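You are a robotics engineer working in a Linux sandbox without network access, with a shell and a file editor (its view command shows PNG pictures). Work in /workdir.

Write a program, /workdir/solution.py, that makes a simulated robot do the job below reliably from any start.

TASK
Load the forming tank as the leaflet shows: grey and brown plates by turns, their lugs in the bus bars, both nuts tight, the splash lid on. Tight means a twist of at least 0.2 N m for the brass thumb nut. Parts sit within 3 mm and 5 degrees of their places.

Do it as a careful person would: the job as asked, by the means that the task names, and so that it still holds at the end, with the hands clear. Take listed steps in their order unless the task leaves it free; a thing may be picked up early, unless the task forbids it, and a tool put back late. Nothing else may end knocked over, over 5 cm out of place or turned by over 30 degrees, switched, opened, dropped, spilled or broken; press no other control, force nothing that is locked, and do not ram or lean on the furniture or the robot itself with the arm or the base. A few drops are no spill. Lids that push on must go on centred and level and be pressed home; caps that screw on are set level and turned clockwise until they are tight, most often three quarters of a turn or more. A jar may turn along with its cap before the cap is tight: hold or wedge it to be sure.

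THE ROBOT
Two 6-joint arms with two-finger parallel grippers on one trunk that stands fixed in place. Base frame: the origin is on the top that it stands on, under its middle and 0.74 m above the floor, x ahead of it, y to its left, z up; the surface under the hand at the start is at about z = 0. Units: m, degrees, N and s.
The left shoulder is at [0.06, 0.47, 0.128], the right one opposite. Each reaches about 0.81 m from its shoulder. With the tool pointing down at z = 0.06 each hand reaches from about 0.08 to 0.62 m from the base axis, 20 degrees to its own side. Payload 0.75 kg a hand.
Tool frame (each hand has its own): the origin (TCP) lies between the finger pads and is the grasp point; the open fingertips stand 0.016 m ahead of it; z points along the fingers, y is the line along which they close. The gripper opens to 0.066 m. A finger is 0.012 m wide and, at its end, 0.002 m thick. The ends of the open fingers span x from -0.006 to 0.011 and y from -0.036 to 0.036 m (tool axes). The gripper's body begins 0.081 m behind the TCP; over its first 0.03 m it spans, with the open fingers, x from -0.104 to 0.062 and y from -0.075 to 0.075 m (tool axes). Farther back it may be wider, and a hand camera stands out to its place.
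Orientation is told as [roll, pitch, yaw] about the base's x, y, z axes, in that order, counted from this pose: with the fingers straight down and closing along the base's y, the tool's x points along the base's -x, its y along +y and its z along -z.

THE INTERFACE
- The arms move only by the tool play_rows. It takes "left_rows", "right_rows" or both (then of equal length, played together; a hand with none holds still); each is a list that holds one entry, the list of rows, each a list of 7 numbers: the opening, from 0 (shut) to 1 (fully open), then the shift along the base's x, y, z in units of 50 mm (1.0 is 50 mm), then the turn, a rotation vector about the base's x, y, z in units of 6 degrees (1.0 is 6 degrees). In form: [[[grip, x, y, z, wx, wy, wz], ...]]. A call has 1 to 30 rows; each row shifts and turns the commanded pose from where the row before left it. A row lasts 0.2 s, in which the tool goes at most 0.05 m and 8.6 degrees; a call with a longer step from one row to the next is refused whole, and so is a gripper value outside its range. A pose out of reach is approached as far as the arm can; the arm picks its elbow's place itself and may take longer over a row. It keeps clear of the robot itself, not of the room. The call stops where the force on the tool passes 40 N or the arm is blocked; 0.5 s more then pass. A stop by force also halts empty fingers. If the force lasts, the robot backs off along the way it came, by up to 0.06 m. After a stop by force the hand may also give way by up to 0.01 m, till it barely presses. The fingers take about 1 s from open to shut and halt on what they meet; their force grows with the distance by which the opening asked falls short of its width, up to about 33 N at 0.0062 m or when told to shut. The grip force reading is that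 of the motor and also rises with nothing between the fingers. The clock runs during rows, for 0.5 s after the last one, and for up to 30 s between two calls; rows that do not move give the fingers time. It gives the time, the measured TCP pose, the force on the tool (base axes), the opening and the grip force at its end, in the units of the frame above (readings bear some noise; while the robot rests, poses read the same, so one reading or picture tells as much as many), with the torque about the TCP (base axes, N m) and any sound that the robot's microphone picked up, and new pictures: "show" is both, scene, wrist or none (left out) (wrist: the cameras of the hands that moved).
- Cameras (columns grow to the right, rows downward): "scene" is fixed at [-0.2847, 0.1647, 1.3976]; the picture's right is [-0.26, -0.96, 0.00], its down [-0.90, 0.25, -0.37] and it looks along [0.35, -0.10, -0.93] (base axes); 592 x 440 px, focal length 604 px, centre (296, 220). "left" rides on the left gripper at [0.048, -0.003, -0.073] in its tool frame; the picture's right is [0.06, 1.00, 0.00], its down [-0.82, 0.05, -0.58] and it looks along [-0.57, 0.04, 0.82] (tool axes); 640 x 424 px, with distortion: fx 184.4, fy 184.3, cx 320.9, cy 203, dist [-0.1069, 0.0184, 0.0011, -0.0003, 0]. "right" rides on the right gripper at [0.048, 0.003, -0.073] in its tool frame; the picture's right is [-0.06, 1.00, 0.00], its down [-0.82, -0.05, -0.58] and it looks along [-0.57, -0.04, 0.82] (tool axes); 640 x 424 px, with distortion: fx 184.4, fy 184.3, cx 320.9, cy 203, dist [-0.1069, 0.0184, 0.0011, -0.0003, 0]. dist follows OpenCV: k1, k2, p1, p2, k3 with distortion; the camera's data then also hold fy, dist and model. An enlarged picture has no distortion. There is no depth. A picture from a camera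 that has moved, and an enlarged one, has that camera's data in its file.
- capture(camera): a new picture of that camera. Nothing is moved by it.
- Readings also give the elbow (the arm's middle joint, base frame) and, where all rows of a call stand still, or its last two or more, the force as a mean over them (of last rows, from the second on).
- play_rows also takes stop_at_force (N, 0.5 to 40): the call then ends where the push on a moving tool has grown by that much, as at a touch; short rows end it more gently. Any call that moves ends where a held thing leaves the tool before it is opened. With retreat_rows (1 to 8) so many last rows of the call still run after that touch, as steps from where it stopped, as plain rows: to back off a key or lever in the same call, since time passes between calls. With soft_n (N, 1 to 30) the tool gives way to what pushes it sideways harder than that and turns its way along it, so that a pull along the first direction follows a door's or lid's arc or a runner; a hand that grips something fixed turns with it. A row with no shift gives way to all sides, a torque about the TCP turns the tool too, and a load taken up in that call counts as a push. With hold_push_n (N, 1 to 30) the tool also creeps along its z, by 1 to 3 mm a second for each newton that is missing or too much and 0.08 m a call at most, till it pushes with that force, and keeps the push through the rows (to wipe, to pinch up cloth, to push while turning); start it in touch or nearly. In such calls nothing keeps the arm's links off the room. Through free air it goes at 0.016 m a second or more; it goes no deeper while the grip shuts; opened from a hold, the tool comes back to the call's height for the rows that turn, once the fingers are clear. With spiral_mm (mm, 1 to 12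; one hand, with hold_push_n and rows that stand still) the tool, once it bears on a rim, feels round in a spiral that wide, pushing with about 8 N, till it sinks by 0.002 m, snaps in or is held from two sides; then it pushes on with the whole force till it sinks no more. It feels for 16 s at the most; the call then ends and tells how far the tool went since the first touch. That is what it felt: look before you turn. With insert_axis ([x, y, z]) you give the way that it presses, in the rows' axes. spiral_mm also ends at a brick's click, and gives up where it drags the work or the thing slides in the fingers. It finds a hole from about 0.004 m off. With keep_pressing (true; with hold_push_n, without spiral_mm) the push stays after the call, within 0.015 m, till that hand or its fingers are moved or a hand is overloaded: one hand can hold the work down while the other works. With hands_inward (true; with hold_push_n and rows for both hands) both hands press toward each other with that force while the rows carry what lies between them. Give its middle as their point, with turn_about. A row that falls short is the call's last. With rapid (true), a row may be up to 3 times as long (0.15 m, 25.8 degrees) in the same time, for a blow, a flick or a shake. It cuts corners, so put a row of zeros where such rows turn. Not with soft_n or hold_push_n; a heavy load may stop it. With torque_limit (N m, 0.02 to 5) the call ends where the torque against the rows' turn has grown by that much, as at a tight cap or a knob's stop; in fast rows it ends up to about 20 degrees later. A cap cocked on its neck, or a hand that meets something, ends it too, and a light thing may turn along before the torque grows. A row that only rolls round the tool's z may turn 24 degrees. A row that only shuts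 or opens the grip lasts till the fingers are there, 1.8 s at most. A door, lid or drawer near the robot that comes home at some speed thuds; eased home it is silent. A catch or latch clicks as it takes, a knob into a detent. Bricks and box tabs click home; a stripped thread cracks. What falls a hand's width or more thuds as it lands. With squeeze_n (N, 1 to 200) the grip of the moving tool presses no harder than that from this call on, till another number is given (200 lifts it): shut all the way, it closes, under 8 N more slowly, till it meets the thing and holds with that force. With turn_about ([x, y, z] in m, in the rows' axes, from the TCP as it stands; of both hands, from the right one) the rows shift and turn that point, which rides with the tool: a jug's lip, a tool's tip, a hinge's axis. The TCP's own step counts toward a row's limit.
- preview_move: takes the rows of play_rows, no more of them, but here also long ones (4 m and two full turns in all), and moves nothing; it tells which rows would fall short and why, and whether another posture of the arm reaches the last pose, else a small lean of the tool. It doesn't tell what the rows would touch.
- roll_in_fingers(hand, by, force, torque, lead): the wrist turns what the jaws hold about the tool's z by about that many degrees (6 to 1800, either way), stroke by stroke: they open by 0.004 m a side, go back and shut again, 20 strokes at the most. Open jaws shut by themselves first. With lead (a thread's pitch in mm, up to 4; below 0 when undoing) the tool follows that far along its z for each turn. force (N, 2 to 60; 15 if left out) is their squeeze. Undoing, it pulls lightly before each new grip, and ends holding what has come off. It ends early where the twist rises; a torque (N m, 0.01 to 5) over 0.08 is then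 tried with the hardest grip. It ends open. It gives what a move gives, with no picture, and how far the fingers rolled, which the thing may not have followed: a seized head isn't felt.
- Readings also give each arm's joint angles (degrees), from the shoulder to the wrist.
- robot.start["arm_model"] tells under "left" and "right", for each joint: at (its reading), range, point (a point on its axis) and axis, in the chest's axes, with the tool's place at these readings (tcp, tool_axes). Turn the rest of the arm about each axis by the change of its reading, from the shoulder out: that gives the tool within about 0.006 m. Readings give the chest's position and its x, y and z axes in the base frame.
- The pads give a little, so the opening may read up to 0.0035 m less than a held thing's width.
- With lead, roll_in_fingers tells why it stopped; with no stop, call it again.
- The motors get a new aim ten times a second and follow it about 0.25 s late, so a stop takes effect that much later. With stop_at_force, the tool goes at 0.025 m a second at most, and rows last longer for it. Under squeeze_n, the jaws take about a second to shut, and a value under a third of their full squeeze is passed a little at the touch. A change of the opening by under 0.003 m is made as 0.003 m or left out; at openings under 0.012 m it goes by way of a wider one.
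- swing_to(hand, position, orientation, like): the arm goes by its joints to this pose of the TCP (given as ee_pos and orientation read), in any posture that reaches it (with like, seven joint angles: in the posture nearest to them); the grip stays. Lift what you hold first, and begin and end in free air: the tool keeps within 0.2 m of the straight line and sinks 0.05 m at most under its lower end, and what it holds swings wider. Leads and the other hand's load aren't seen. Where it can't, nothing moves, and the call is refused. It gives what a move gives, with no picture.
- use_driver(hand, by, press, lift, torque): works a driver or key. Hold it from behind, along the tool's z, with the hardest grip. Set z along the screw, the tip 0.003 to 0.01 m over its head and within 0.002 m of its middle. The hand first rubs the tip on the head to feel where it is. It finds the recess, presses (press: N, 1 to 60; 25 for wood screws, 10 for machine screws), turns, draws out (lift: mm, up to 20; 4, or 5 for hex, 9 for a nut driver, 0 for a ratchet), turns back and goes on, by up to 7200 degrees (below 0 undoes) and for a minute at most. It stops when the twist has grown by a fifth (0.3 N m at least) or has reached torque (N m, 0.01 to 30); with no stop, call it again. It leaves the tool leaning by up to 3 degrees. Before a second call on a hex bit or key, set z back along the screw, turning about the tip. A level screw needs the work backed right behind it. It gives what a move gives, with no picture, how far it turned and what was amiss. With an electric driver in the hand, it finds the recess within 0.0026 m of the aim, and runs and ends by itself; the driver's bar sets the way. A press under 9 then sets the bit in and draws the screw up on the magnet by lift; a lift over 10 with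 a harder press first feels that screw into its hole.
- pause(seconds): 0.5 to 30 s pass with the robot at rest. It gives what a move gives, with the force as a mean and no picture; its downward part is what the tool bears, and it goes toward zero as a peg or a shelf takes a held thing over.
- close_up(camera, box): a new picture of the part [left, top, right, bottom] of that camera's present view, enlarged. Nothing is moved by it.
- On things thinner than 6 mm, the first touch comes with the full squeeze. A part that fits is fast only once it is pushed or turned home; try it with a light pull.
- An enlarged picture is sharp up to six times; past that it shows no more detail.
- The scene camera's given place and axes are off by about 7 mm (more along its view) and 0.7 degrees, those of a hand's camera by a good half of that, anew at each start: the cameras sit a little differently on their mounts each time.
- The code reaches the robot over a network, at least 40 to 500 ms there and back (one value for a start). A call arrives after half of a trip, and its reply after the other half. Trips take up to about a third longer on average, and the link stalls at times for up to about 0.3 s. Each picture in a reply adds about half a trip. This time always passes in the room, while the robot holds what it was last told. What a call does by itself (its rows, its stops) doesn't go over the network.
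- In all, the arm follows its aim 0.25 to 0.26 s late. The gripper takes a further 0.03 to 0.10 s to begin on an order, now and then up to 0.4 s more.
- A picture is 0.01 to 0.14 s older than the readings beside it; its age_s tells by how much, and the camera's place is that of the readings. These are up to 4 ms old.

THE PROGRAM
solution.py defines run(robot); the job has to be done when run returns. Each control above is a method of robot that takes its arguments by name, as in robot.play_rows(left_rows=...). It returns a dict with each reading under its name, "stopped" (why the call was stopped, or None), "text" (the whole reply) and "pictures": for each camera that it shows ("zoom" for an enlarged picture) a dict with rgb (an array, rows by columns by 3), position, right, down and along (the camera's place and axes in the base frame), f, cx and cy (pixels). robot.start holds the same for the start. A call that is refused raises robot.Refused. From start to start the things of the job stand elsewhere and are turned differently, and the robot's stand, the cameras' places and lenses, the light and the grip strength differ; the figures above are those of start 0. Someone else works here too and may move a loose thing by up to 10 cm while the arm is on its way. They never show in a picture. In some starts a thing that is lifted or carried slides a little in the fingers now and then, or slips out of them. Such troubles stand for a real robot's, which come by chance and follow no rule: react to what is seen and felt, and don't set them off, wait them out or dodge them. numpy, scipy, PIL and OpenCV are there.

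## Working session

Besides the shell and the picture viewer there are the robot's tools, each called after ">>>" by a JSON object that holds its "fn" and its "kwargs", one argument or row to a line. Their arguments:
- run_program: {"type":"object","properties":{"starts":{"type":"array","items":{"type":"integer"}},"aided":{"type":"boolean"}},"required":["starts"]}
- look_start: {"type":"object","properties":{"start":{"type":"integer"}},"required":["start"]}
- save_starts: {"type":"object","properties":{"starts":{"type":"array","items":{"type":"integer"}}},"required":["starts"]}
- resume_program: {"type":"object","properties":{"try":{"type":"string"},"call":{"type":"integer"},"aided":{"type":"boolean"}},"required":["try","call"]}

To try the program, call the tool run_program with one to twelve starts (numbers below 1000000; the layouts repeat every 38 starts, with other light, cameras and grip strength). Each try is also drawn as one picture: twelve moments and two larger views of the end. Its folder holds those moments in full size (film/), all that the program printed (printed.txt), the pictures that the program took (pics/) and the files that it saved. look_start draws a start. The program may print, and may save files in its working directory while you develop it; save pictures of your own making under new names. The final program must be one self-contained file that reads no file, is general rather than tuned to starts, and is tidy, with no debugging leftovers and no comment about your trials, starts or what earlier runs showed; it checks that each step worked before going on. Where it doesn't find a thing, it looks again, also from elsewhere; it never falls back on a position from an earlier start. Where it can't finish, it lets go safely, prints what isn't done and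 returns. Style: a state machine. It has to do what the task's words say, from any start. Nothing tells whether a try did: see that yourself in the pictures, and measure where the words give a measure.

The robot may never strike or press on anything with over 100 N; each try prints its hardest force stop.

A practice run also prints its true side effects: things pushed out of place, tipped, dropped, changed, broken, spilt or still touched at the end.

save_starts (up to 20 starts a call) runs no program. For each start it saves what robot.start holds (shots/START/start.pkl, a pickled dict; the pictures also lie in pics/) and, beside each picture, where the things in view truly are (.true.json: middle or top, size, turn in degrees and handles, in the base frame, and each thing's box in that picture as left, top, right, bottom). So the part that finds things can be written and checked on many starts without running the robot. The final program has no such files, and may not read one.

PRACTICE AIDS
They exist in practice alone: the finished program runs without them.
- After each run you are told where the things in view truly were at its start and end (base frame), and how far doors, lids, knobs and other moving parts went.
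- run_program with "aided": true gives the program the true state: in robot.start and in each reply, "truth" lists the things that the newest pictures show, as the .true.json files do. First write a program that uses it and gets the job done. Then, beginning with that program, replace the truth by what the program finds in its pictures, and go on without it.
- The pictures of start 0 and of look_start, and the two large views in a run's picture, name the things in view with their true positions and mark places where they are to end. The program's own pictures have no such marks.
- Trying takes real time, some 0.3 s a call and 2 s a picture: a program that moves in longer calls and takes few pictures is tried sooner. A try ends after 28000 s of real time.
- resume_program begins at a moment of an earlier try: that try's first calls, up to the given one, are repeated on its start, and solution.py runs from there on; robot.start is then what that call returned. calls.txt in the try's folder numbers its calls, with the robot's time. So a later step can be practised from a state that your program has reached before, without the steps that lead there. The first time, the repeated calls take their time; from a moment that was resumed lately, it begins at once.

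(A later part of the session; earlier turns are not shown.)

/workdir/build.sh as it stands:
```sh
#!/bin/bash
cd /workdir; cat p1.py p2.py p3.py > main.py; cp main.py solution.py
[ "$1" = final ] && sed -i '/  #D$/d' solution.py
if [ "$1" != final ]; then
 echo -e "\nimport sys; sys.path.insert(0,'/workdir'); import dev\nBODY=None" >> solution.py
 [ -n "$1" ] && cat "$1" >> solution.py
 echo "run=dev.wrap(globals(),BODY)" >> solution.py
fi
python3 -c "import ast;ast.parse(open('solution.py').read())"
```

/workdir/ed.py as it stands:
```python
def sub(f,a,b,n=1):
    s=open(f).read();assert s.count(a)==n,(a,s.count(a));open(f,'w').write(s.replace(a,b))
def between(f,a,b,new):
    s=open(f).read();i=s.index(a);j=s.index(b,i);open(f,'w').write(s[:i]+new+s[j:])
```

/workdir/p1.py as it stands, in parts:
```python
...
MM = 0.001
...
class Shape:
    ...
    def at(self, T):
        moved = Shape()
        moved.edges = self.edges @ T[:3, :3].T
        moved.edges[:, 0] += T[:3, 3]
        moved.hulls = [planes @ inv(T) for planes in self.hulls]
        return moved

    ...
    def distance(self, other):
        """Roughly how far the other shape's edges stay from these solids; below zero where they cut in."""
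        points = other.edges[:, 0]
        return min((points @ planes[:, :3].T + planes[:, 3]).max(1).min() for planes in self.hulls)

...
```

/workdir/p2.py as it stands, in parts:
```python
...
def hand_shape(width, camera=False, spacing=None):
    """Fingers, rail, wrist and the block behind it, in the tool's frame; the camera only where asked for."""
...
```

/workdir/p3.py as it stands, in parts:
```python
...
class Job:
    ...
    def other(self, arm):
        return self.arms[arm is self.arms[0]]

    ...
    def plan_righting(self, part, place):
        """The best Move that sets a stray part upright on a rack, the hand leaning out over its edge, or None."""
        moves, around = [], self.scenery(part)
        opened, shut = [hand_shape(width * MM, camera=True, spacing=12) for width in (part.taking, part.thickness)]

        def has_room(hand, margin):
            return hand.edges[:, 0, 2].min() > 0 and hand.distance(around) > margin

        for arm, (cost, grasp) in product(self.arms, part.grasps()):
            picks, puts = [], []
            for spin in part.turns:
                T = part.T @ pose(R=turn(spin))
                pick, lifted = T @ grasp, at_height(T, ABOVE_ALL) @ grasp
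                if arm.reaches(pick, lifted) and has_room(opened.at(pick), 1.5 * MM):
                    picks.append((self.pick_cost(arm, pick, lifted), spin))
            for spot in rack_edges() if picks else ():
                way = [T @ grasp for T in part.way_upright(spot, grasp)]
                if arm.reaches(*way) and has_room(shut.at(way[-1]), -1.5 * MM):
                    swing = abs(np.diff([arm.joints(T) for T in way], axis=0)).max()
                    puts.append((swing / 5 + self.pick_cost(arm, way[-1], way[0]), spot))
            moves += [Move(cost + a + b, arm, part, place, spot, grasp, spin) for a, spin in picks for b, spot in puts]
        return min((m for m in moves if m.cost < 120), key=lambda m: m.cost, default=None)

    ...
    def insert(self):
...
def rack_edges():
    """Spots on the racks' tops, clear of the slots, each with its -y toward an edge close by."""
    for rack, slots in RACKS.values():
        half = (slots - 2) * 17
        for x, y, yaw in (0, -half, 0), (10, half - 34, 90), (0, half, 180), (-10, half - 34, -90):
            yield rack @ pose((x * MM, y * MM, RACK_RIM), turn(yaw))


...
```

```bash
cd /workdir; cp p3.py p3_c9.py; cp p2.py p2_c9.py; cp p1.py p1_c9.py; cat > /tmp/e.py <<'EOF'
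import sys; sys.path.insert(0,'/workdir')
from ed import *
sub('p3.py', """        opened, shut = [hand_shape(width * MM, camera=True, spacing=12) for width in (part.taking, part.thickness)]
""", """        opened, shut = [hand_shape(width * MM, camera=True, spacing=12) for width in (part.taking, part.thickness)]
        loose = [p.shape.at(p.T) for p in self.parts if p.loose and p.T is not None and p is not part]
        spots = [T for T in rack_edges() if all(other.distance(part.shape.at(T)) > 15 * MM for other in loose)]
""", 1)
sub('p3.py', "for spot in rack_edges() if picks else ():", "for spot in spots if picks else ():", 1)
EOF
python3 /tmp/e.py; ./build.sh; tail -5 solution.py; cat dev.py | head -80
```

```text
    Job(robot).run()

import sys; sys.path.insert(0,'/workdir'); import dev
BODY=None
run=dev.wrap(globals(),BODY)
"""dev wrapper: logs calls, draws fits, replays"""
import pickle,os,sys,time,traceback,numpy as np,cv2,builtins
np.set_printoptions(precision=2,suppress=True,linewidth=200)
def draw(view,items):
    im=((view.rgb/255.)**.75*255).astype('uint8').copy()
    for (T,P,D),col in items:
        uv,n=view.trace(T,P,D)
        for p in uv[np.isfinite(uv).all(1)&(abs(uv)<5000).all(1)]: cv2.circle(im,tuple(np.round(p*16).astype(int)),9,col,-1,cv2.LINE_AA,4)
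    return im
class Rec:
    def __init__(s,r,log=None):
        s.r=r;s.n=0;s.replay=log;s.t0=time.time();s.busy=0
        if log is None: s.start=r.start;s.Refused=r.Refused;s.f=open('log.pkl','wb');pickle.dump(s.pack(dict(r.start)),s.f)
        else: s.f=open(log,'rb');s.start=s.unpack(pickle.load(s.f));s.Refused=type('Refused',(Exception,),{})
        s.last=s.start;s.truth=s.start.get('truth')
    def pack(s,r):
        r=dict(r);r['pictures']={k:{**v,'rgb':cv2.imencode('.png',v['rgb'],[cv2.IMWRITE_PNG_COMPRESSION,1])[1]} for k,v in (r.get('pictures') or {}).items()};return r
    def unpack(s,r):
        for v in r['pictures'].values(): v['rgb']=cv2.imdecode(v['rgb'],1)
        return r
    def __getattr__(s,name):
        if name.startswith('_'): raise AttributeError(name)
        def call(**k):
            s.n+=1;t=time.time()
            if s.replay:
                nm,_,r,_=pickle.load(s.f);r=s.unpack(r)
                if nm!=name: raise SystemExit(f'replay diverged at {s.n}: {nm} vs {name}')
            else:
                r=getattr(s.r,name)(**k);pickle.dump((name,k,s.pack(r),s.extra() if 'extra' in s.__dict__ else None),s.f);s.f.flush()
            s.busy+=time.time()-t
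            if r.get('truth'): s.truth=r['truth']
            if r.get('t') is not None: s.last=r
            if r.get('stopped'): (s.pr if 'torque grew' in r['stopped'] else print)('  STOPPED',s.n,name,r['stopped'][:150])
            if 'sound' in r.get('text','') or name not in('play_rows','capture','close_up'): print('  TEXT',name,[l for l in r['text'].split('\n') if not l.startswith(('left_','right_','chest','t:','truth'))])
            return r
        return call
def wrap(G,body=None,out='.'):
    def run(robot,log=None):
        R=Rec(robot,log);os.makedirs(out+'/fits',exist_ok=True);Fit=G['Fit'];init=Fit.__init__;U=np.array([1e3]*3+[1]*3)
        lf=open(out+'/log.txt','w')
        def pr(*a,**k):
            builtins.print('[%d %.0fs]'%(R.n,R.last['t']),*a,flush=True,file=lf)
            if str(a[0]).startswith(('Trouble','SLID','MOVED','Not','Done','The')): builtins.print('[%d %.0fs]'%(R.n,R.last['t']),*a,flush=True)
        G['print']=builtins.print if body and not G.get('QUIET') and 0 else pr;R.pr=pr
        fl=open(out+'/fits.txt','w')
        vi=G['View'].__init__
        def vinit(s,p): vi(s,p);s.n=R.n;s.items=[]
        G['View'].__init__=vinit
        def finit(s,views,shape,A,sigma,*a,**k):
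            t=time.time();init(s,views,shape,A,sigma,*a,**k);who=sys._getframe(1).f_code.co_name+'<'+sys._getframe(2).f_code.co_name
            builtins.print(R.n,who,[v.n for v in views],np.round(s.scores,2),[len(o[1]) for o in s.outlines],'x',s.x*U,'sig',np.array(sigma,float),'left',s.spread,'%.1fs'%(time.time()-t),file=fl,flush=True)
            for v,P,D in s.outlines:
                v.items.append(((s.T,P,D,v.T),[(255,0,255),(0,255,0),(255,255,0),(0,255,255)][min(len(v.items),1+len(v.items)%3) if len(v.items) else 0]))
                T0=v.T;its=[((T0@G['inv'](Tv)@T,P,D),c) for (T,P,D,Tv),c in v.items]
                cv2.imwrite(out+'/fits/%04d.jpg'%v.n,draw(v,its)[...,::-1],[cv2.IMWRITE_JPEG_QUALITY,92])
        Fit.__init__=finit
        if G.get('CK'):
            import cloud;job=cloud.load(G,G['CK']);job.robot=R
            for a in job.arms: a.robot=R
        else: job=G['Job'](R)
        G['JOB']=job
        R.extra=lambda:{a.name:(a.aim.copy(),a.lead.copy(),None,a.q.copy(),a.tool,sys._getframe(3).f_code.co_name,sys._getframe(4).f_code.co_name) for a in job.arms}
        def save(name):
            for a in job.arms: a.robot=None
            job.robot=None
            import cloud;cloud.dump(job,G,out+'/ck/%04d_%s.pkl'%(R.n,name))
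            job.robot=R
            for a in job.arms: a.robot=R
        os.makedirs(out+'/ck',exist_ok=True)
        def hook(name):
            f=getattr(G['Job'],name)
            def g(s,*a,**k): save(name);return f(s,*a,**k)
            g.__name__=name;setattr(G['Job'],name,g)
        for n in ('choose','tighten','insert','recover','count_plates','find_plate'):
            if hasattr(G['Job'],n): hook(n)
        try:
            (body or G['Job'].run)(job)
        except Exception: traceback.print_exc(file=sys.stdout)
        builtins.print('real %.0f s, in calls %.0f s, cpu %.0f s, calls %d, cal'%(time.time()-R.t0,R.busy,time.process_time(),R.n),job.calibration.x)
    return run
```

>>> {"fn": "run_program", "kwargs": {
  "starts": [124,119,137,115,130,134,148,116,118,127,132,150],
  "aided": true
}}

```text
start 124: the program ran to its end; ended at 864 s after 615 calls; force stops 0; side effects: none; picture: runs/037_start124/film.png
truly, at the start (base frame, m): small negative plate middle [0.205, 0.357, 0.058], turned -90.0 degrees; small negative plate middle [0.205, 0.325, 0.058], turned 90.0 degrees; small negative plate middle [0.205, 0.289, 0.058], turned -90.0 degrees; small negative plate middle [0.205, 0.255, 0.058], turned 90.0 degrees; small negative plate middle [0.205, 0.223, 0.058], turned -90.0 degrees; small positive plate middle [0.205, -0.17, 0.058], turned -90.0 degrees; small positive plate middle [0.205, -0.202, 0.058], turned 90.0 degrees; small positive plate middle [0.205, -0.238, 0.058], turned -90.0 degrees; small positive plate middle [0.205, -0.272, 0.058], turned 90.0 degrees; red bus bar middle [0.05, -0.216, 0.008], turned -58.0 degrees; blue bus bar middle [0.007, 0.254, 0.008], turned -47.0 degrees; splash lid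 middle [0.108, -0.011, 0.02], turned -81.0 degrees; brass thumb nut middle [0.257, -0.344, 0.008], turned -59.0 degrees; brass thumb nut middle [0.307, -0.339, 0.008], turned 19.0 degrees; tank leaflet middle [0.421, -0.047, 0.133], turned -104.0 degrees
truly, at the end (base frame, m): small negative plate middle [0.211, 0.03, 0.06], turned -90.0 degrees; small negative plate middle [0.211, 0.094, 0.06], turned -90.0 degrees; small negative plate middle [0.211, -0.003, 0.06], turned -90.0 degrees; small negative plate middle [0.211, 0.062, 0.06], turned -90.0 degrees; small negative plate middle [0.21, -0.035, 0.06], turned -90.0 degrees; small positive plate middle [0.21, 0.014, 0.06], turned 90.0 degrees; small positive plate middle [0.21, 0.046, 0.06], turned 90.0 degrees; small positive plate middle [0.21, -0.018, 0.06], turned 90.0 degrees; small positive plate middle [0.21, 0.078, 0.06], turned 90.0 degrees; red bus bar middle [0.183, 0.03, 0.111], turned -90.0 degrees; blue bus bar middle [0.237, 0.03, 0.111], turned -90.0 degrees; splash lid middle [0.21, 0.03, 0.112], turned -90.0 degrees; brass thumb nut middle [0.183, -0.061, 0.126], turned -120.0 degrees; brass thumb nut middle [0.237, 0.121, 0.126], turned 29.0 degrees; tank leaflet middle [0.421, -0.047, 0.133], turned -104.0 degrees
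[343 468s] SLID 3.5 0.84 0.9 [ 7.4 -0.3 -2.7  0.   0.8 -0.2]
[615 864s] The tank is loaded.
real 1596 s, in calls 1304 s, cpu 146 s, calls 615, cal [211.9   31.15  -0.09   0.05   0.06  -0.15  -0.5    0.11  -0.98  -1.25  -0.36  -0.35   2.91   0.02   0.51]

start 119: the program ran to its end; ended at 1042 s after 661 calls; force stops 0; side effects: none; picture: runs/037_start119/film.png
truly, at the start (base frame, m): small negative plate middle [0.305, 0.306, 0.058], turned -90.0 degrees; small negative plate middle [0.305, 0.275, 0.058], turned 90.0 degrees; small negative plate middle [0.305, 0.238, 0.058], turned -90.0 degrees; small negative plate middle [0.305, 0.204, 0.058], turned 90.0 degrees; small negative plate middle [0.305, 0.173, 0.058], turned -90.0 degrees; small positive plate middle [0.305, -0.221, 0.058], turned -90.0 degrees; small positive plate middle [0.305, -0.252, 0.058], turned 90.0 degrees; small positive plate middle [0.305, -0.289, 0.058], turned -90.0 degrees; small positive plate middle [0.305, -0.323, 0.058], turned 90.0 degrees; red bus bar middle [0.095, -0.251, 0.008], turned 116.0 degrees; blue bus bar middle [0.102, 0.132, 0.008], turned 85.0 degrees; splash lid middle [0.162, 0.01, 0.02], turned 93.0 degrees; brass thumb nut middle [0.22, -0.475, 0.008], turned 72.0 degrees; brass thumb nut middle [0.214, -0.357, 0.008], turned -175.0 degrees; tank leaflet middle [0.516, -0.017, 0.133], turned -100.0 degrees
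truly, at the end (base frame, m): small negative plate middle [0.31, 0.012, 0.06], turned -90.0 degrees; small negative plate middle [0.31, 0.043, 0.06], turned -90.0 degrees; small negative plate middle [0.311, -0.02, 0.06], turned -90.0 degrees; small negative plate middle [0.311, -0.053, 0.06], turned -90.0 degrees; small negative plate middle [0.309, -0.084, 0.06], turned -90.0 degrees; small positive plate middle [0.31, -0.036, 0.06], turned 90.0 degrees; small positive plate middle [0.309, -0.004, 0.06], turned 90.0 degrees; small positive plate middle [0.31, -0.068, 0.06], turned 90.0 degrees; small positive plate middle [0.31, 0.028, 0.06], turned 90.0 degrees; red bus bar middle [0.284, -0.019, 0.111], turned 90.0 degrees; blue bus bar middle [0.337, -0.02, 0.111], turned 90.0 degrees; splash lid middle [0.31, -0.02, 0.112], turned 90.0 degrees; brass thumb nut middle [0.283, -0.111, 0.126], turned -27.0 degrees; brass thumb nut middle [0.337, 0.071, 0.126], turned 74.0 degrees; tank leaflet middle [0.516, -0.017, 0.133], turned -100.0 degrees
[661 1042s] The tank is loaded.
real 1780 s, in calls 1467 s, cpu 157 s, calls 661, cal [311.14 -22.9   -0.54   0.2    0.03  -0.81   0.58  -0.79   2.22  -0.02   0.31  -0.58  -1.76   1.68   2.62]

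start 137: the program ran to its end; ended at 1179 s after 718 calls; force stops 0; side effects: none; picture: runs/037_start137/film.png
truly, at the start (base frame, m): small negative plate middle [0.305, 0.306, 0.058], turned -90.0 degrees; small negative plate middle [0.305, 0.275, 0.058], turned 90.0 degrees; small negative plate middle [0.305, 0.238, 0.058], turned -90.0 degrees; small negative plate middle [0.305, 0.204, 0.058], turned 90.0 degrees; small negative plate middle [0.305, 0.173, 0.058], turned -90.0 degrees; small positive plate middle [0.305, -0.221, 0.058], turned -90.0 degrees; small positive plate middle [0.305, -0.252, 0.058], turned 90.0 degrees; small positive plate middle [0.305, -0.289, 0.058], turned -90.0 degrees; small positive plate middle [0.305, -0.323, 0.058], turned 90.0 degrees; red bus bar middle [0.091, -0.278, 0.008], turned -106.0 degrees; blue bus bar middle [0.097, 0.216, 0.008], turned -51.0 degrees; splash lid middle [0.187, -0.036, 0.02], turned -76.0 degrees; brass thumb nut middle [0.227, -0.382, 0.008], turned -63.0 degrees; brass thumb nut middle [0.394, -0.354, 0.008], turned -143.0 degrees; tank leaflet middle [0.594, 0.119, 0.133], turned -95.0 degrees
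truly, at the end (base frame, m): small negative plate middle [0.31, 0.011, 0.06], turned -90.0 degrees; small negative plate middle [0.311, 0.043, 0.06], turned -90.0 degrees; small negative plate middle [0.31, -0.021, 0.06], turned -90.0 degrees; small negative plate middle [0.311, -0.053, 0.06], turned -90.0 degrees; small negative plate middle [0.311, -0.084, 0.06], turned -90.0 degrees; small positive plate middle [0.31, -0.036, 0.06], turned 90.0 degrees; small positive plate middle [0.31, -0.004, 0.06], turned 90.0 degrees; small positive plate middle [0.31, -0.068, 0.06], turned 90.0 degrees; small positive plate middle [0.31, 0.028, 0.06], turned 90.0 degrees; red bus bar middle [0.283, -0.02, 0.111], turned -90.0 degrees; blue bus bar middle [0.337, -0.02, 0.111], turned -90.0 degrees; splash lid middle [0.31, -0.019, 0.112], turned -90.0 degrees; brass thumb nut middle [0.283, -0.111, 0.126], turned -72.0 degrees; brass thumb nut middle [0.337, 0.071, 0.126], turned -174.0 degrees; tank leaflet middle [0.594, 0.119, 0.133], turned -95.0 degrees
[438 715s] SLID 3.5 0.29 0.79 [-1.1  0.2  1.1  0.2 15.  -0. ]
[468 749s] SLID 3.5 0.55 0.77 [-0.3  0.5  0.2  0.1  8.3  0. ]
[471 752s] SLID 3.5 0.73 0.78 [-1.4  0.1  0.2  0.1 -8.2  0. ]
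[718 1179s] The tank is loaded.
real 1956 s, in calls 1629 s, cpu 171 s, calls 718, cal [309.24 -20.68  -0.    -1.29  -0.89   0.48   2.69   0.37  -0.95  -0.03  -0.12  -0.41  -0.16   0.74  -1.05]

start 115: the program ran to its end; ended at 1169 s after 720 calls; force stops 0; side effects: none; picture: runs/037_start115/film.png
truly, at the start (base frame, m): small negative plate middle [0.305, 0.256, 0.058], turned -90.0 degrees; small negative plate middle [0.305, 0.225, 0.058], turned 90.0 degrees; small negative plate middle [0.305, 0.188, 0.058], turned -90.0 degrees; small negative plate middle [0.305, 0.154, 0.058], turned 90.0 degrees; small negative plate middle [0.305, 0.123, 0.058], turned -90.0 degrees; small positive plate middle [0.305, -0.271, 0.058], turned -90.0 degrees; small positive plate middle [0.305, -0.302, 0.058], turned 90.0 degrees; small positive plate middle [0.305, -0.339, 0.058], turned -90.0 degrees; small positive plate middle [0.305, -0.373, 0.058], turned 90.0 degrees; red bus bar middle [0.172, -0.337, 0.008], turned 76.0 degrees; blue bus bar middle [0.162, 0.272, 0.008], turned -116.0 degrees; splash lid middle [0.195, -0.103, 0.02], turned 86.0 degrees; brass thumb nut middle [0.252, -0.458, 0.008], turned -166.0 degrees; brass thumb nut middle [0.401, -0.429, 0.008], turned -104.0 degrees
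truly, at the end (base frame, m): small negative plate middle [0.31, -0.006, 0.06], turned -90.0 degrees; small negative plate middle [0.311, -0.039, 0.06], turned -90.0 degrees; small negative plate middle [0.31, -0.102, 0.06], turned -90.0 degrees; small negative plate middle [0.31, -0.07, 0.06], turned -90.0 degrees; small negative plate middle [0.31, -0.135, 0.06], turned -90.0 degrees; small positive plate middle [0.311, -0.086, 0.06], turned 90.0 degrees; small positive plate middle [0.311, -0.054, 0.06], turned 90.0 degrees; small positive plate middle [0.311, -0.118, 0.06], turned 90.0 degrees; small positive plate middle [0.311, -0.022, 0.06], turned 90.0 degrees; red bus bar middle [0.283, -0.069, 0.111], turned -90.0 degrees; blue bus bar middle [0.337, -0.07, 0.111], turned 90.0 degrees; splash lid middle [0.311, -0.07, 0.112], turned 90.0 degrees; brass thumb nut middle [0.283, -0.161, 0.126], turned -168.0 degrees; brass thumb nut middle [0.337, 0.021, 0.126], turned -30.0 degrees; tank leaflet middle [0.56, -0.044, 0.133], turned -79.0 degrees
[672 1097s] Trouble: the green lid is gone from where it lay
[720 1169s] The tank is loaded.
real 2015 s, in calls 1657 s, cpu 194 s, calls 720, cal [307.04 -70.59  -0.73   1.48   0.11  -0.72  -3.21  -0.19  -2.34  -0.72   0.48  -0.69  -0.13   3.31  -0.3 ]

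start 130: the program ran to its end; ended at 1091 s after 691 calls; force stops 0; side effects: none; picture: runs/037_start130/film.png
truly, at the start (base frame, m): small negative plate middle [0.305, 0.256, 0.058], turned -90.0 degrees; small negative plate middle [0.305, 0.225, 0.058], turned 90.0 degrees; small negative plate middle [0.305, 0.188, 0.058], turned -90.0 degrees; small negative plate middle [0.305, 0.154, 0.058], turned 90.0 degrees; small negative plate middle [0.305, 0.123, 0.058], turned -90.0 degrees; small positive plate middle [0.305, -0.271, 0.058], turned -90.0 degrees; small positive plate middle [0.305, -0.302, 0.058], turned 90.0 degrees; small positive plate middle [0.305, -0.339, 0.058], turned -90.0 degrees; small positive plate middle [0.305, -0.373, 0.058], turned 90.0 degrees; red bus bar middle [0.087, -0.193, 0.008], turned -59.0 degrees; blue bus bar middle [0.151, 0.174, 0.008], turned 68.0 degrees; splash lid middle [0.194, -0.027, 0.02], turned -98.0 degrees; brass thumb nut middle [0.275, -0.528, 0.008], turned 37.0 degrees; brass thumb nut middle [0.393, -0.452, 0.008], turned 138.0 degrees; tank leaflet middle [0.605, -0.001, 0.133], turned -94.0 degrees
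truly, at the end (base frame, m): small negative plate middle [0.309, -0.006, 0.06], turned -90.0 degrees; small negative plate middle [0.31, -0.039, 0.06], turned -90.0 degrees; small negative plate middle [0.31, -0.102, 0.06], turned -90.0 degrees; small negative plate middle [0.31, -0.07, 0.06], turned -90.0 degrees; small negative plate middle [0.309, -0.134, 0.06], turned -90.0 degrees; small positive plate middle [0.31, -0.086, 0.06], turned 90.0 degrees; small positive plate middle [0.31, -0.054, 0.06], turned 90.0 degrees; small positive plate middle [0.31, -0.118, 0.06], turned 90.0 degrees; small positive plate middle [0.31, -0.022, 0.06], turned 90.0 degrees; red bus bar middle [0.283, -0.071, 0.111], turned -90.0 degrees; blue bus bar middle [0.337, -0.07, 0.111], turned 90.0 degrees; splash lid middle [0.311, -0.07, 0.112], turned -90.0 degrees; brass thumb nut middle [0.283, -0.161, 0.126], turned 158.0 degrees; brass thumb nut middle [0.337, 0.021, 0.126], turned 169.0 degrees; tank leaflet middle [0.605, -0.001, 0.133], turned -94.0 degrees
[4 5s] Trouble: the left hand does not see the tank
  STOPPED 32 play_rows stopped in row 4 (left hand): the held thing left the tool; the commanded pose is now the measured one
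[32 81s] Trouble: the grey plate has slipped from the fingers
[691 1091s] The tank is loaded.
real 1949 s, in calls 1567 s, cpu 199 s, calls 691, cal [314.49 -72.7    0.01  -3.31  -0.86   0.39   8.18  -1.24   0.46  -0.31  -0.01  -0.23  -0.47  -0.41   1.75]

start 134: the program ran to its end; ended at 1038 s after 675 calls; force stops 0; side effects: none; picture: runs/037_start134/film.png
truly, at the start (base frame, m): small negative plate middle [0.305, 0.257, 0.058], turned -90.0 degrees; small negative plate middle [0.305, 0.225, 0.058], turned 90.0 degrees; small negative plate middle [0.305, 0.189, 0.058], turned -90.0 degrees; small negative plate middle [0.305, 0.155, 0.058], turned 90.0 degrees; small negative plate middle [0.305, 0.123, 0.058], turned -90.0 degrees; small positive plate middle [0.305, -0.27, 0.058], turned -90.0 degrees; small positive plate middle [0.305, -0.302, 0.058], turned 90.0 degrees; small positive plate middle [0.305, -0.338, 0.058], turned -90.0 degrees; small positive plate middle [0.305, -0.372, 0.058], turned 90.0 degrees; red bus bar middle [0.036, -0.274, 0.008], turned 136.0 degrees; blue bus bar middle [0.086, 0.189, 0.008], turned 81.0 degrees; splash lid middle [0.17, -0.028, 0.02], turned -106.0 degrees; brass thumb nut middle [0.402, -0.417, 0.008], turned -116.0 degrees; brass thumb nut middle [0.425, -0.358, 0.008], turned 163.0 degrees
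truly, at the end (base frame, m): small negative plate middle [0.31, -0.039, 0.06], turned -90.0 degrees; small negative plate middle [0.311, -0.006, 0.06], turned -90.0 degrees; small negative plate middle [0.311, -0.102, 0.06], turned -90.0 degrees; small negative plate middle [0.31, -0.134, 0.06], turned -90.0 degrees; small negative plate middle [0.311, -0.07, 0.06], turned -90.0 degrees; small positive plate middle [0.309, -0.054, 0.06], turned 90.0 degrees; small positive plate middle [0.311, -0.086, 0.06], turned 90.0 degrees; small positive plate middle [0.311, -0.117, 0.06], turned 90.0 degrees; small positive plate middle [0.311, -0.022, 0.06], turned 90.0 degrees; red bus bar middle [0.283, -0.07, 0.111], turned 90.0 degrees; blue bus bar middle [0.337, -0.07, 0.111], turned 90.0 degrees; splash lid middle [0.311, -0.069, 0.112], turned -90.0 degrees; brass thumb nut middle [0.283, -0.161, 0.126], turned -43.0 degrees; brass thumb nut middle [0.337, 0.021, 0.126], turned 132.0 degrees; tank leaflet middle [0.593, 0.023, 0.133], turned -94.0 degrees
[668 1025s] SLID 3.5 0.7 0.76 [ 1.5 -0.5 -1.1  0.8  0.1 -0.5]
[675 1038s] The tank is loaded.
real 1841 s, in calls 1488 s, cpu 181 s, calls 675, cal [303.36 -69.69   0.32  -0.32  -0.29   0.04   0.5    2.36  -1.85   0.46   0.32  -0.54  -1.14   2.34   4.23]

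start 148: the program ran to its end; ended at 1227 s after 710 calls; force stops 0; side effects: none; picture: runs/037_start148/film.png
truly, at the start (base frame, m): small negative plate middle [0.305, 0.257, 0.058], turned -90.0 degrees; small negative plate middle [0.305, 0.225, 0.058], turned 90.0 degrees; small negative plate middle [0.305, 0.189, 0.058], turned -90.0 degrees; small negative plate middle [0.305, 0.155, 0.058], turned 90.0 degrees; small negative plate middle [0.305, 0.123, 0.058], turned -90.0 degrees; small positive plate middle [0.305, -0.27, 0.058], turned -90.0 degrees; small positive plate middle [0.305, -0.302, 0.058], turned 90.0 degrees; small positive plate middle [0.305, -0.338, 0.058], turned -90.0 degrees; small positive plate middle [0.305, -0.372, 0.058], turned 90.0 degrees; red bus bar middle [0.02, -0.208, 0.008], turned 107.0 degrees; blue bus bar middle [0.216, 0.205, 0.008], turned 102.0 degrees; splash lid middle [0.196, -0.088, 0.02], turned -84.0 degrees; brass thumb nut middle [0.265, -0.439, 0.008], turned 9.0 degrees; brass thumb nut middle [0.323, -0.457, 0.008], turned 8.0 degrees; tank leaflet middle [0.587, -0.165, 0.133], turned -80.0 degrees
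truly, at the end (base frame, m): small negative plate middle [0.31, -0.038, 0.06], turned -90.0 degrees; small negative plate middle [0.31, -0.006, 0.06], turned -90.0 degrees; small negative plate middle [0.31, -0.102, 0.06], turned -90.0 degrees; small negative plate middle [0.311, -0.134, 0.06], turned -90.0 degrees; small negative plate middle [0.31, -0.07, 0.06], turned -90.0 degrees; small positive plate middle [0.31, -0.086, 0.06], turned 90.0 degrees; small positive plate middle [0.31, -0.054, 0.06], turned 90.0 degrees; small positive plate middle [0.311, -0.118, 0.06], turned 90.0 degrees; small positive plate middle [0.309, -0.022, 0.06], turned 90.0 degrees; red bus bar middle [0.284, -0.071, 0.111], turned 90.0 degrees; blue bus bar middle [0.338, -0.07, 0.111], turned 90.0 degrees; splash lid middle [0.311, -0.069, 0.112], turned -90.0 degrees; brass thumb nut middle [0.283, -0.161, 0.126], turned 65.0 degrees; brass thumb nut middle [0.337, 0.021, 0.126], turned 71.0 degrees; tank leaflet middle [0.587, -0.165, 0.133], turned -80.0 degrees
[710 1226s] The tank is loaded.
real 1995 s, in calls 1627 s, cpu 190 s, calls 710, cal [314.15 -72.    -0.14  -1.04  -0.13  -0.4    2.49  -0.42  -1.38   0.11  -0.06  -0.26  -1.33  -0.19   1.08]

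start 116: the program ran to its end; ended at 952 s after 635 calls; force stops 0; side effects: none; picture: runs/037_start116/film.png
truly, at the start (base frame, m): small negative plate middle [0.255, 0.307, 0.058], turned -90.0 degrees; small negative plate middle [0.255, 0.275, 0.058], turned 90.0 degrees; small negative plate middle [0.255, 0.239, 0.058], turned -90.0 degrees; small negative plate middle [0.255, 0.205, 0.058], turned 90.0 degrees; small negative plate middle [0.255, 0.173, 0.058], turned -90.0 degrees; small positive plate middle [0.255, -0.22, 0.058], turned -90.0 degrees; small positive plate middle [0.255, -0.252, 0.058], turned 90.0 degrees; small positive plate middle [0.255, -0.288, 0.058], turned -90.0 degrees; small positive plate middle [0.255, -0.322, 0.058], turned 90.0 degrees; red bus bar middle [0.153, -0.306, 0.008], turned -105.0 degrees; blue bus bar middle [0.081, 0.225, 0.008], turned 32.0 degrees; splash lid middle [0.135, 0.041, 0.02], turned -88.0 degrees; brass thumb nut middle [0.354, -0.4, 0.008], turned 47.0 degrees; brass thumb nut middle [0.291, -0.388, 0.008], turned 4.0 degrees; tank leaflet middle [0.474, -0.08, 0.133], turned -86.0 degrees
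truly, at the end (base frame, m): small negative plate middle [0.261, -0.02, 0.06], turned -90.0 degrees; small negative plate middle [0.26, 0.044, 0.06], turned -90.0 degrees; small negative plate middle [0.26, -0.052, 0.06], turned -90.0 degrees; small negative plate middle [0.261, 0.012, 0.06], turned -90.0 degrees; small negative plate middle [0.26, -0.084, 0.06], turned -90.0 degrees; small positive plate middle [0.26, -0.036, 0.06], turned 90.0 degrees; small positive plate middle [0.261, -0.005, 0.06], turned 90.0 degrees; small positive plate middle [0.26, -0.068, 0.06], turned 90.0 degrees; small positive plate middle [0.26, 0.028, 0.06], turned 90.0 degrees; red bus bar middle [0.233, -0.02, 0.111], turned -90.0 degrees; blue bus bar middle [0.287, -0.02, 0.111], turned 90.0 degrees; splash lid middle [0.26, -0.02, 0.112], turned -90.0 degrees; brass thumb nut middle [0.287, 0.071, 0.126], turned 89.0 degrees; brass thumb nut middle [0.233, -0.111, 0.126], turned 76.0 degrees; tank leaflet middle [0.474, -0.08, 0.133], turned -86.0 degrees
[635 952s] The tank is loaded.
real 1728 s, in calls 1407 s, cpu 155 s, calls 635, cal [259.28 -19.87  -0.24  -0.04  -0.08  -0.34  -0.11   0.25   0.92  -1.34  -0.47   0.36   2.84   0.72   4.83]

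start 118: the program ran to its end; ended at 1104 s after 626 calls; force stops 0; side effects: none; picture: runs/037_start118/film.png
truly, at the start (base frame, m): small negative plate middle [0.255, 0.306, 0.058], turned -90.0 degrees; small negative plate middle [0.255, 0.275, 0.058], turned 90.0 degrees; small negative plate middle [0.255, 0.238, 0.058], turned -90.0 degrees; small negative plate middle [0.255, 0.204, 0.058], turned 90.0 degrees; small negative plate middle [0.255, 0.173, 0.058], turned -90.0 degrees; small positive plate middle [0.255, -0.221, 0.058], turned -90.0 degrees; small positive plate middle [0.255, -0.252, 0.058], turned 90.0 degrees; small positive plate middle [0.255, -0.289, 0.058], turned -90.0 degrees; small positive plate middle [0.255, -0.323, 0.058], turned 90.0 degrees; red bus bar middle [0.022, -0.196, 0.008], turned -128.0 degrees; blue bus bar middle [0.049, 0.162, 0.008], turned -80.0 degrees; splash lid middle [0.145, -0.022, 0.02], turned -101.0 degrees; brass thumb nut middle [0.206, -0.393, 0.008], turned -76.0 degrees; brass thumb nut middle [0.318, -0.463, 0.008], turned 18.0 degrees; tank leaflet middle [0.508, 0.105, 0.133], turned -95.0 degrees
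truly, at the end (base frame, m): small negative plate middle [0.261, -0.02, 0.06], turned -90.0 degrees; small negative plate middle [0.259, 0.043, 0.06], turned -90.0 degrees; small negative plate middle [0.26, -0.053, 0.06], turned -90.0 degrees; small negative plate middle [0.26, 0.011, 0.06], turned -90.0 degrees; small negative plate middle [0.26, -0.084, 0.06], turned -90.0 degrees; small positive plate middle [0.26, -0.037, 0.06], turned 90.0 degrees; small positive plate middle [0.26, -0.004, 0.06], turned 90.0 degrees; small positive plate middle [0.261, -0.068, 0.06], turned 90.0 degrees; small positive plate middle [0.26, 0.028, 0.06], turned 90.0 degrees; red bus bar middle [0.233, -0.02, 0.111], turned -90.0 degrees; blue bus bar middle [0.287, -0.02, 0.111], turned -90.0 degrees; splash lid middle [0.261, -0.019, 0.112], turned -90.0 degrees; brass thumb nut middle [0.233, -0.111, 0.126], turned -151.0 degrees; brass thumb nut middle [0.287, 0.071, 0.126], turned 87.0 degrees; tank leaflet middle [0.508, 0.105, 0.133], turned -95.0 degrees
[626 1104s] The tank is loaded.
real 1863 s, in calls 1562 s, cpu 149 s, calls 626, cal [266.52 -14.18   0.59   0.18   0.04  -0.64  -3.11   0.39  -0.92  -0.42  -0.26  -0.49   3.6   -2.53  -1.11]

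start 127: the program ran to its end; ended at 1126 s after 682 calls; force stops 0; side effects: none; picture: runs/037_start127/film.png
truly, at the start (base frame, m): small negative plate middle [0.255, 0.356, 0.058], turned -90.0 degrees; small negative plate middle [0.255, 0.325, 0.058], turned 90.0 degrees; small negative plate middle [0.255, 0.288, 0.058], turned -90.0 degrees; small negative plate middle [0.255, 0.254, 0.058], turned 90.0 degrees; small negative plate middle [0.255, 0.223, 0.058], turned -90.0 degrees; small positive plate middle [0.255, -0.171, 0.058], turned -90.0 degrees; small positive plate middle [0.255, -0.202, 0.058], turned 90.0 degrees; small positive plate middle [0.255, -0.239, 0.058], turned -90.0 degrees; small positive plate middle [0.255, -0.273, 0.058], turned 90.0 degrees; red bus bar middle [0.071, -0.233, 0.008], turned -85.0 degrees; blue bus bar middle [0.089, 0.255, 0.008], turned 111.0 degrees; splash lid middle [0.111, 0.044, 0.02], turned -103.0 degrees; brass thumb nut middle [0.2, -0.328, 0.008], turned 180.0 degrees; brass thumb nut middle [0.251, -0.373, 0.008], turned 129.0 degrees; tank leaflet middle [0.506, 0.152, 0.133], turned -83.0 degrees
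truly, at the end (base frame, m): small negative plate middle [0.259, -0.034, 0.06], turned -90.0 degrees; small negative plate middle [0.26, 0.094, 0.06], turned -90.0 degrees; small negative plate middle [0.261, 0.03, 0.06], turned -90.0 degrees; small negative plate middle [0.26, 0.062, 0.06], turned -90.0 degrees; small negative plate middle [0.26, -0.002, 0.06], turned -90.0 degrees; small positive plate middle [0.26, 0.014, 0.06], turned 90.0 degrees; small positive plate middle [0.26, 0.046, 0.06], turned 90.0 degrees; small positive plate middle [0.26, -0.019, 0.06], turned 90.0 degrees; small positive plate middle [0.261, 0.078, 0.06], turned 90.0 degrees; red bus bar middle [0.233, 0.03, 0.111], turned -90.0 degrees; blue bus bar middle [0.287, 0.029, 0.111], turned 90.0 degrees; splash lid middle [0.261, 0.029, 0.112], turned -90.0 degrees; brass thumb nut middle [0.233, -0.061, 0.126], turned -159.0 degrees; brass thumb nut middle [0.287, 0.121, 0.126], turned -128.0 degrees; tank leaflet middle [0.506, 0.152, 0.133], turned -83.0 degrees
  STOPPED 316 play_rows stopped in row 5 (left hand): the held thing left the tool; the commanded pose is now the measured one
[316 524s] Trouble: the blue bar has slipped from the fingers
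  STOPPED 376 play_rows stopped in row 5 (right hand): the held thing left the tool; the commanded pose is now the measured one
[376 615s] Trouble: the red bar has slipped from the fingers
[387 630s] Trouble: the red bar is gone from where it lay
[682 1126s] The tank is loaded.
real 1894 s, in calls 1559 s, cpu 170 s, calls 682, cal [261.22  27.65  -0.44   1.1    0.77  -0.67  -2.85  -0.15   1.95   1.32   0.97  -1.21  -4.92   1.61   1.91]

start 132: the program ran to its end; ended at 1269 s after 656 calls; force stops 0; side effects: none; picture: runs/037_start132/film.png
truly, at the start (base frame, m): small negative plate middle [0.255, 0.356, 0.058], turned -90.0 degrees; small negative plate middle [0.255, 0.325, 0.058], turned 90.0 degrees; small negative plate middle [0.255, 0.288, 0.058], turned -90.0 degrees; small negative plate middle [0.255, 0.254, 0.058], turned 90.0 degrees; small negative plate middle [0.255, 0.223, 0.058], turned -90.0 degrees; small positive plate middle [0.255, -0.171, 0.058], turned -90.0 degrees; small positive plate middle [0.255, -0.202, 0.058], turned 90.0 degrees; small positive plate middle [0.255, -0.239, 0.058], turned -90.0 degrees; small positive plate middle [0.255, -0.273, 0.058], turned 90.0 degrees; red bus bar middle [0.086, -0.301, 0.008], turned -28.0 degrees; blue bus bar middle [0.023, 0.2, 0.008], turned -13.0 degrees; splash lid middle [0.162, 0.002, 0.02], turned -86.0 degrees; brass thumb nut middle [0.216, -0.34, 0.008], turned -152.0 degrees; brass thumb nut middle [0.313, -0.336, 0.008], turned -117.0 degrees; tank leaflet middle [0.522, -0.025, 0.133], turned -100.0 degrees
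truly, at the end (base frame, m): small negative plate middle [0.261, 0.029, 0.06], turned -90.0 degrees; small negative plate middle [0.261, 0.094, 0.06], turned -91.0 degrees; small negative plate middle [0.26, -0.034, 0.06], turned -90.0 degrees; small negative plate middle [0.26, 0.062, 0.06], turned -90.0 degrees; small negative plate middle [0.26, -0.002, 0.06], turned -90.0 degrees; small positive plate middle [0.259, 0.014, 0.06], turned 90.0 degrees; small positive plate middle [0.26, 0.046, 0.06], turned 90.0 degrees; small positive plate middle [0.261, -0.018, 0.06], turned 90.0 degrees; small positive plate middle [0.26, 0.077, 0.06], turned 90.0 degrees; red bus bar middle [0.234, 0.029, 0.111], turned 90.0 degrees; blue bus bar middle [0.287, 0.03, 0.111], turned -90.0 degrees; splash lid middle [0.26, 0.029, 0.112], turned -90.0 degrees; brass thumb nut middle [0.287, 0.121, 0.126], turned -49.0 degrees; brass thumb nut middle [0.233, -0.061, 0.126], turned -119.0 degrees; tank leaflet middle [0.522, -0.025, 0.133], turned -100.0 degrees
[390 737s] Trouble: the brass nut was missed by the fingers
[656 1269s] The tank is loaded.
real 1965 s, in calls 1643 s, cpu 166 s, calls 656, cal [262.86  31.79   0.05  -0.08   0.2   -0.3   -0.88   0.3   -0.43  -0.57  -0.38  -0.15   2.07  -1.16  -1.87]

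start 150: the program ran to its end; ended at 998 s after 685 calls; force stops 0; side effects: none; picture: runs/037_start150/film.png
truly, at the start (base frame, m): small negative plate middle [0.255, 0.356, 0.058], turned -90.0 degrees; small negative plate middle [0.255, 0.325, 0.058], turned 90.0 degrees; small negative plate middle [0.255, 0.288, 0.058], turned -90.0 degrees; small negative plate middle [0.255, 0.254, 0.058], turned 90.0 degrees; small negative plate middle [0.255, 0.223, 0.058], turned -90.0 degrees; small positive plate middle [0.255, -0.171, 0.058], turned -90.0 degrees; small positive plate middle [0.255, -0.202, 0.058], turned 90.0 degrees; small positive plate middle [0.255, -0.239, 0.058], turned -90.0 degrees; small positive plate middle [0.255, -0.273, 0.058], turned 90.0 degrees; red bus bar middle [0.012, -0.207, 0.008], turned 46.0 degrees; blue bus bar middle [0.103, 0.283, 0.008], turned 65.0 degrees; splash lid middle [0.119, -0.017, 0.02], turned -108.0 degrees; brass thumb nut middle [0.228, -0.348, 0.008], turned -172.0 degrees; brass thumb nut middle [0.428, -0.315, 0.008], turned -81.0 degrees; tank leaflet middle [0.508, 0.028, 0.133], turned -88.0 degrees
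truly, at the end (base frame, m): small negative plate middle [0.26, 0.029, 0.06], turned -90.0 degrees; small negative plate middle [0.26, 0.094, 0.06], turned -90.0 degrees; small negative plate middle [0.261, -0.034, 0.06], turned -90.0 degrees; small negative plate middle [0.261, 0.061, 0.06], turned -90.0 degrees; small negative plate middle [0.261, -0.003, 0.06], turned -90.0 degrees; small positive plate middle [0.26, 0.014, 0.06], turned 90.0 degrees; small positive plate middle [0.261, 0.046, 0.06], turned 90.0 degrees; small positive plate middle [0.261, -0.018, 0.06], turned 90.0 degrees; small positive plate middle [0.259, 0.078, 0.06], turned 90.0 degrees; red bus bar middle [0.233, 0.029, 0.111], turned -90.0 degrees; blue bus bar middle [0.287, 0.03, 0.111], turned 90.0 degrees; splash lid middle [0.26, 0.028, 0.112], turned -90.0 degrees; brass thumb nut middle [0.233, -0.061, 0.126], turned -164.0 degrees; brass thumb nut middle [0.287, 0.121, 0.126], turned -36.0 degrees; tank leaflet middle [0.508, 0.028, 0.133], turned -88.0 degrees
[356 517s] Trouble: the red bar is gone from where it lay
[685 998s] The tank is loaded.
real 1758 s, in calls 1434 s, cpu 165 s, calls 685, cal [263.05  29.1   -0.15  -0.7    0.15  -0.39   0.8    0.48   1.42  -0.35   0.48  -1.21  -0.43   1.17  -0.47]
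```

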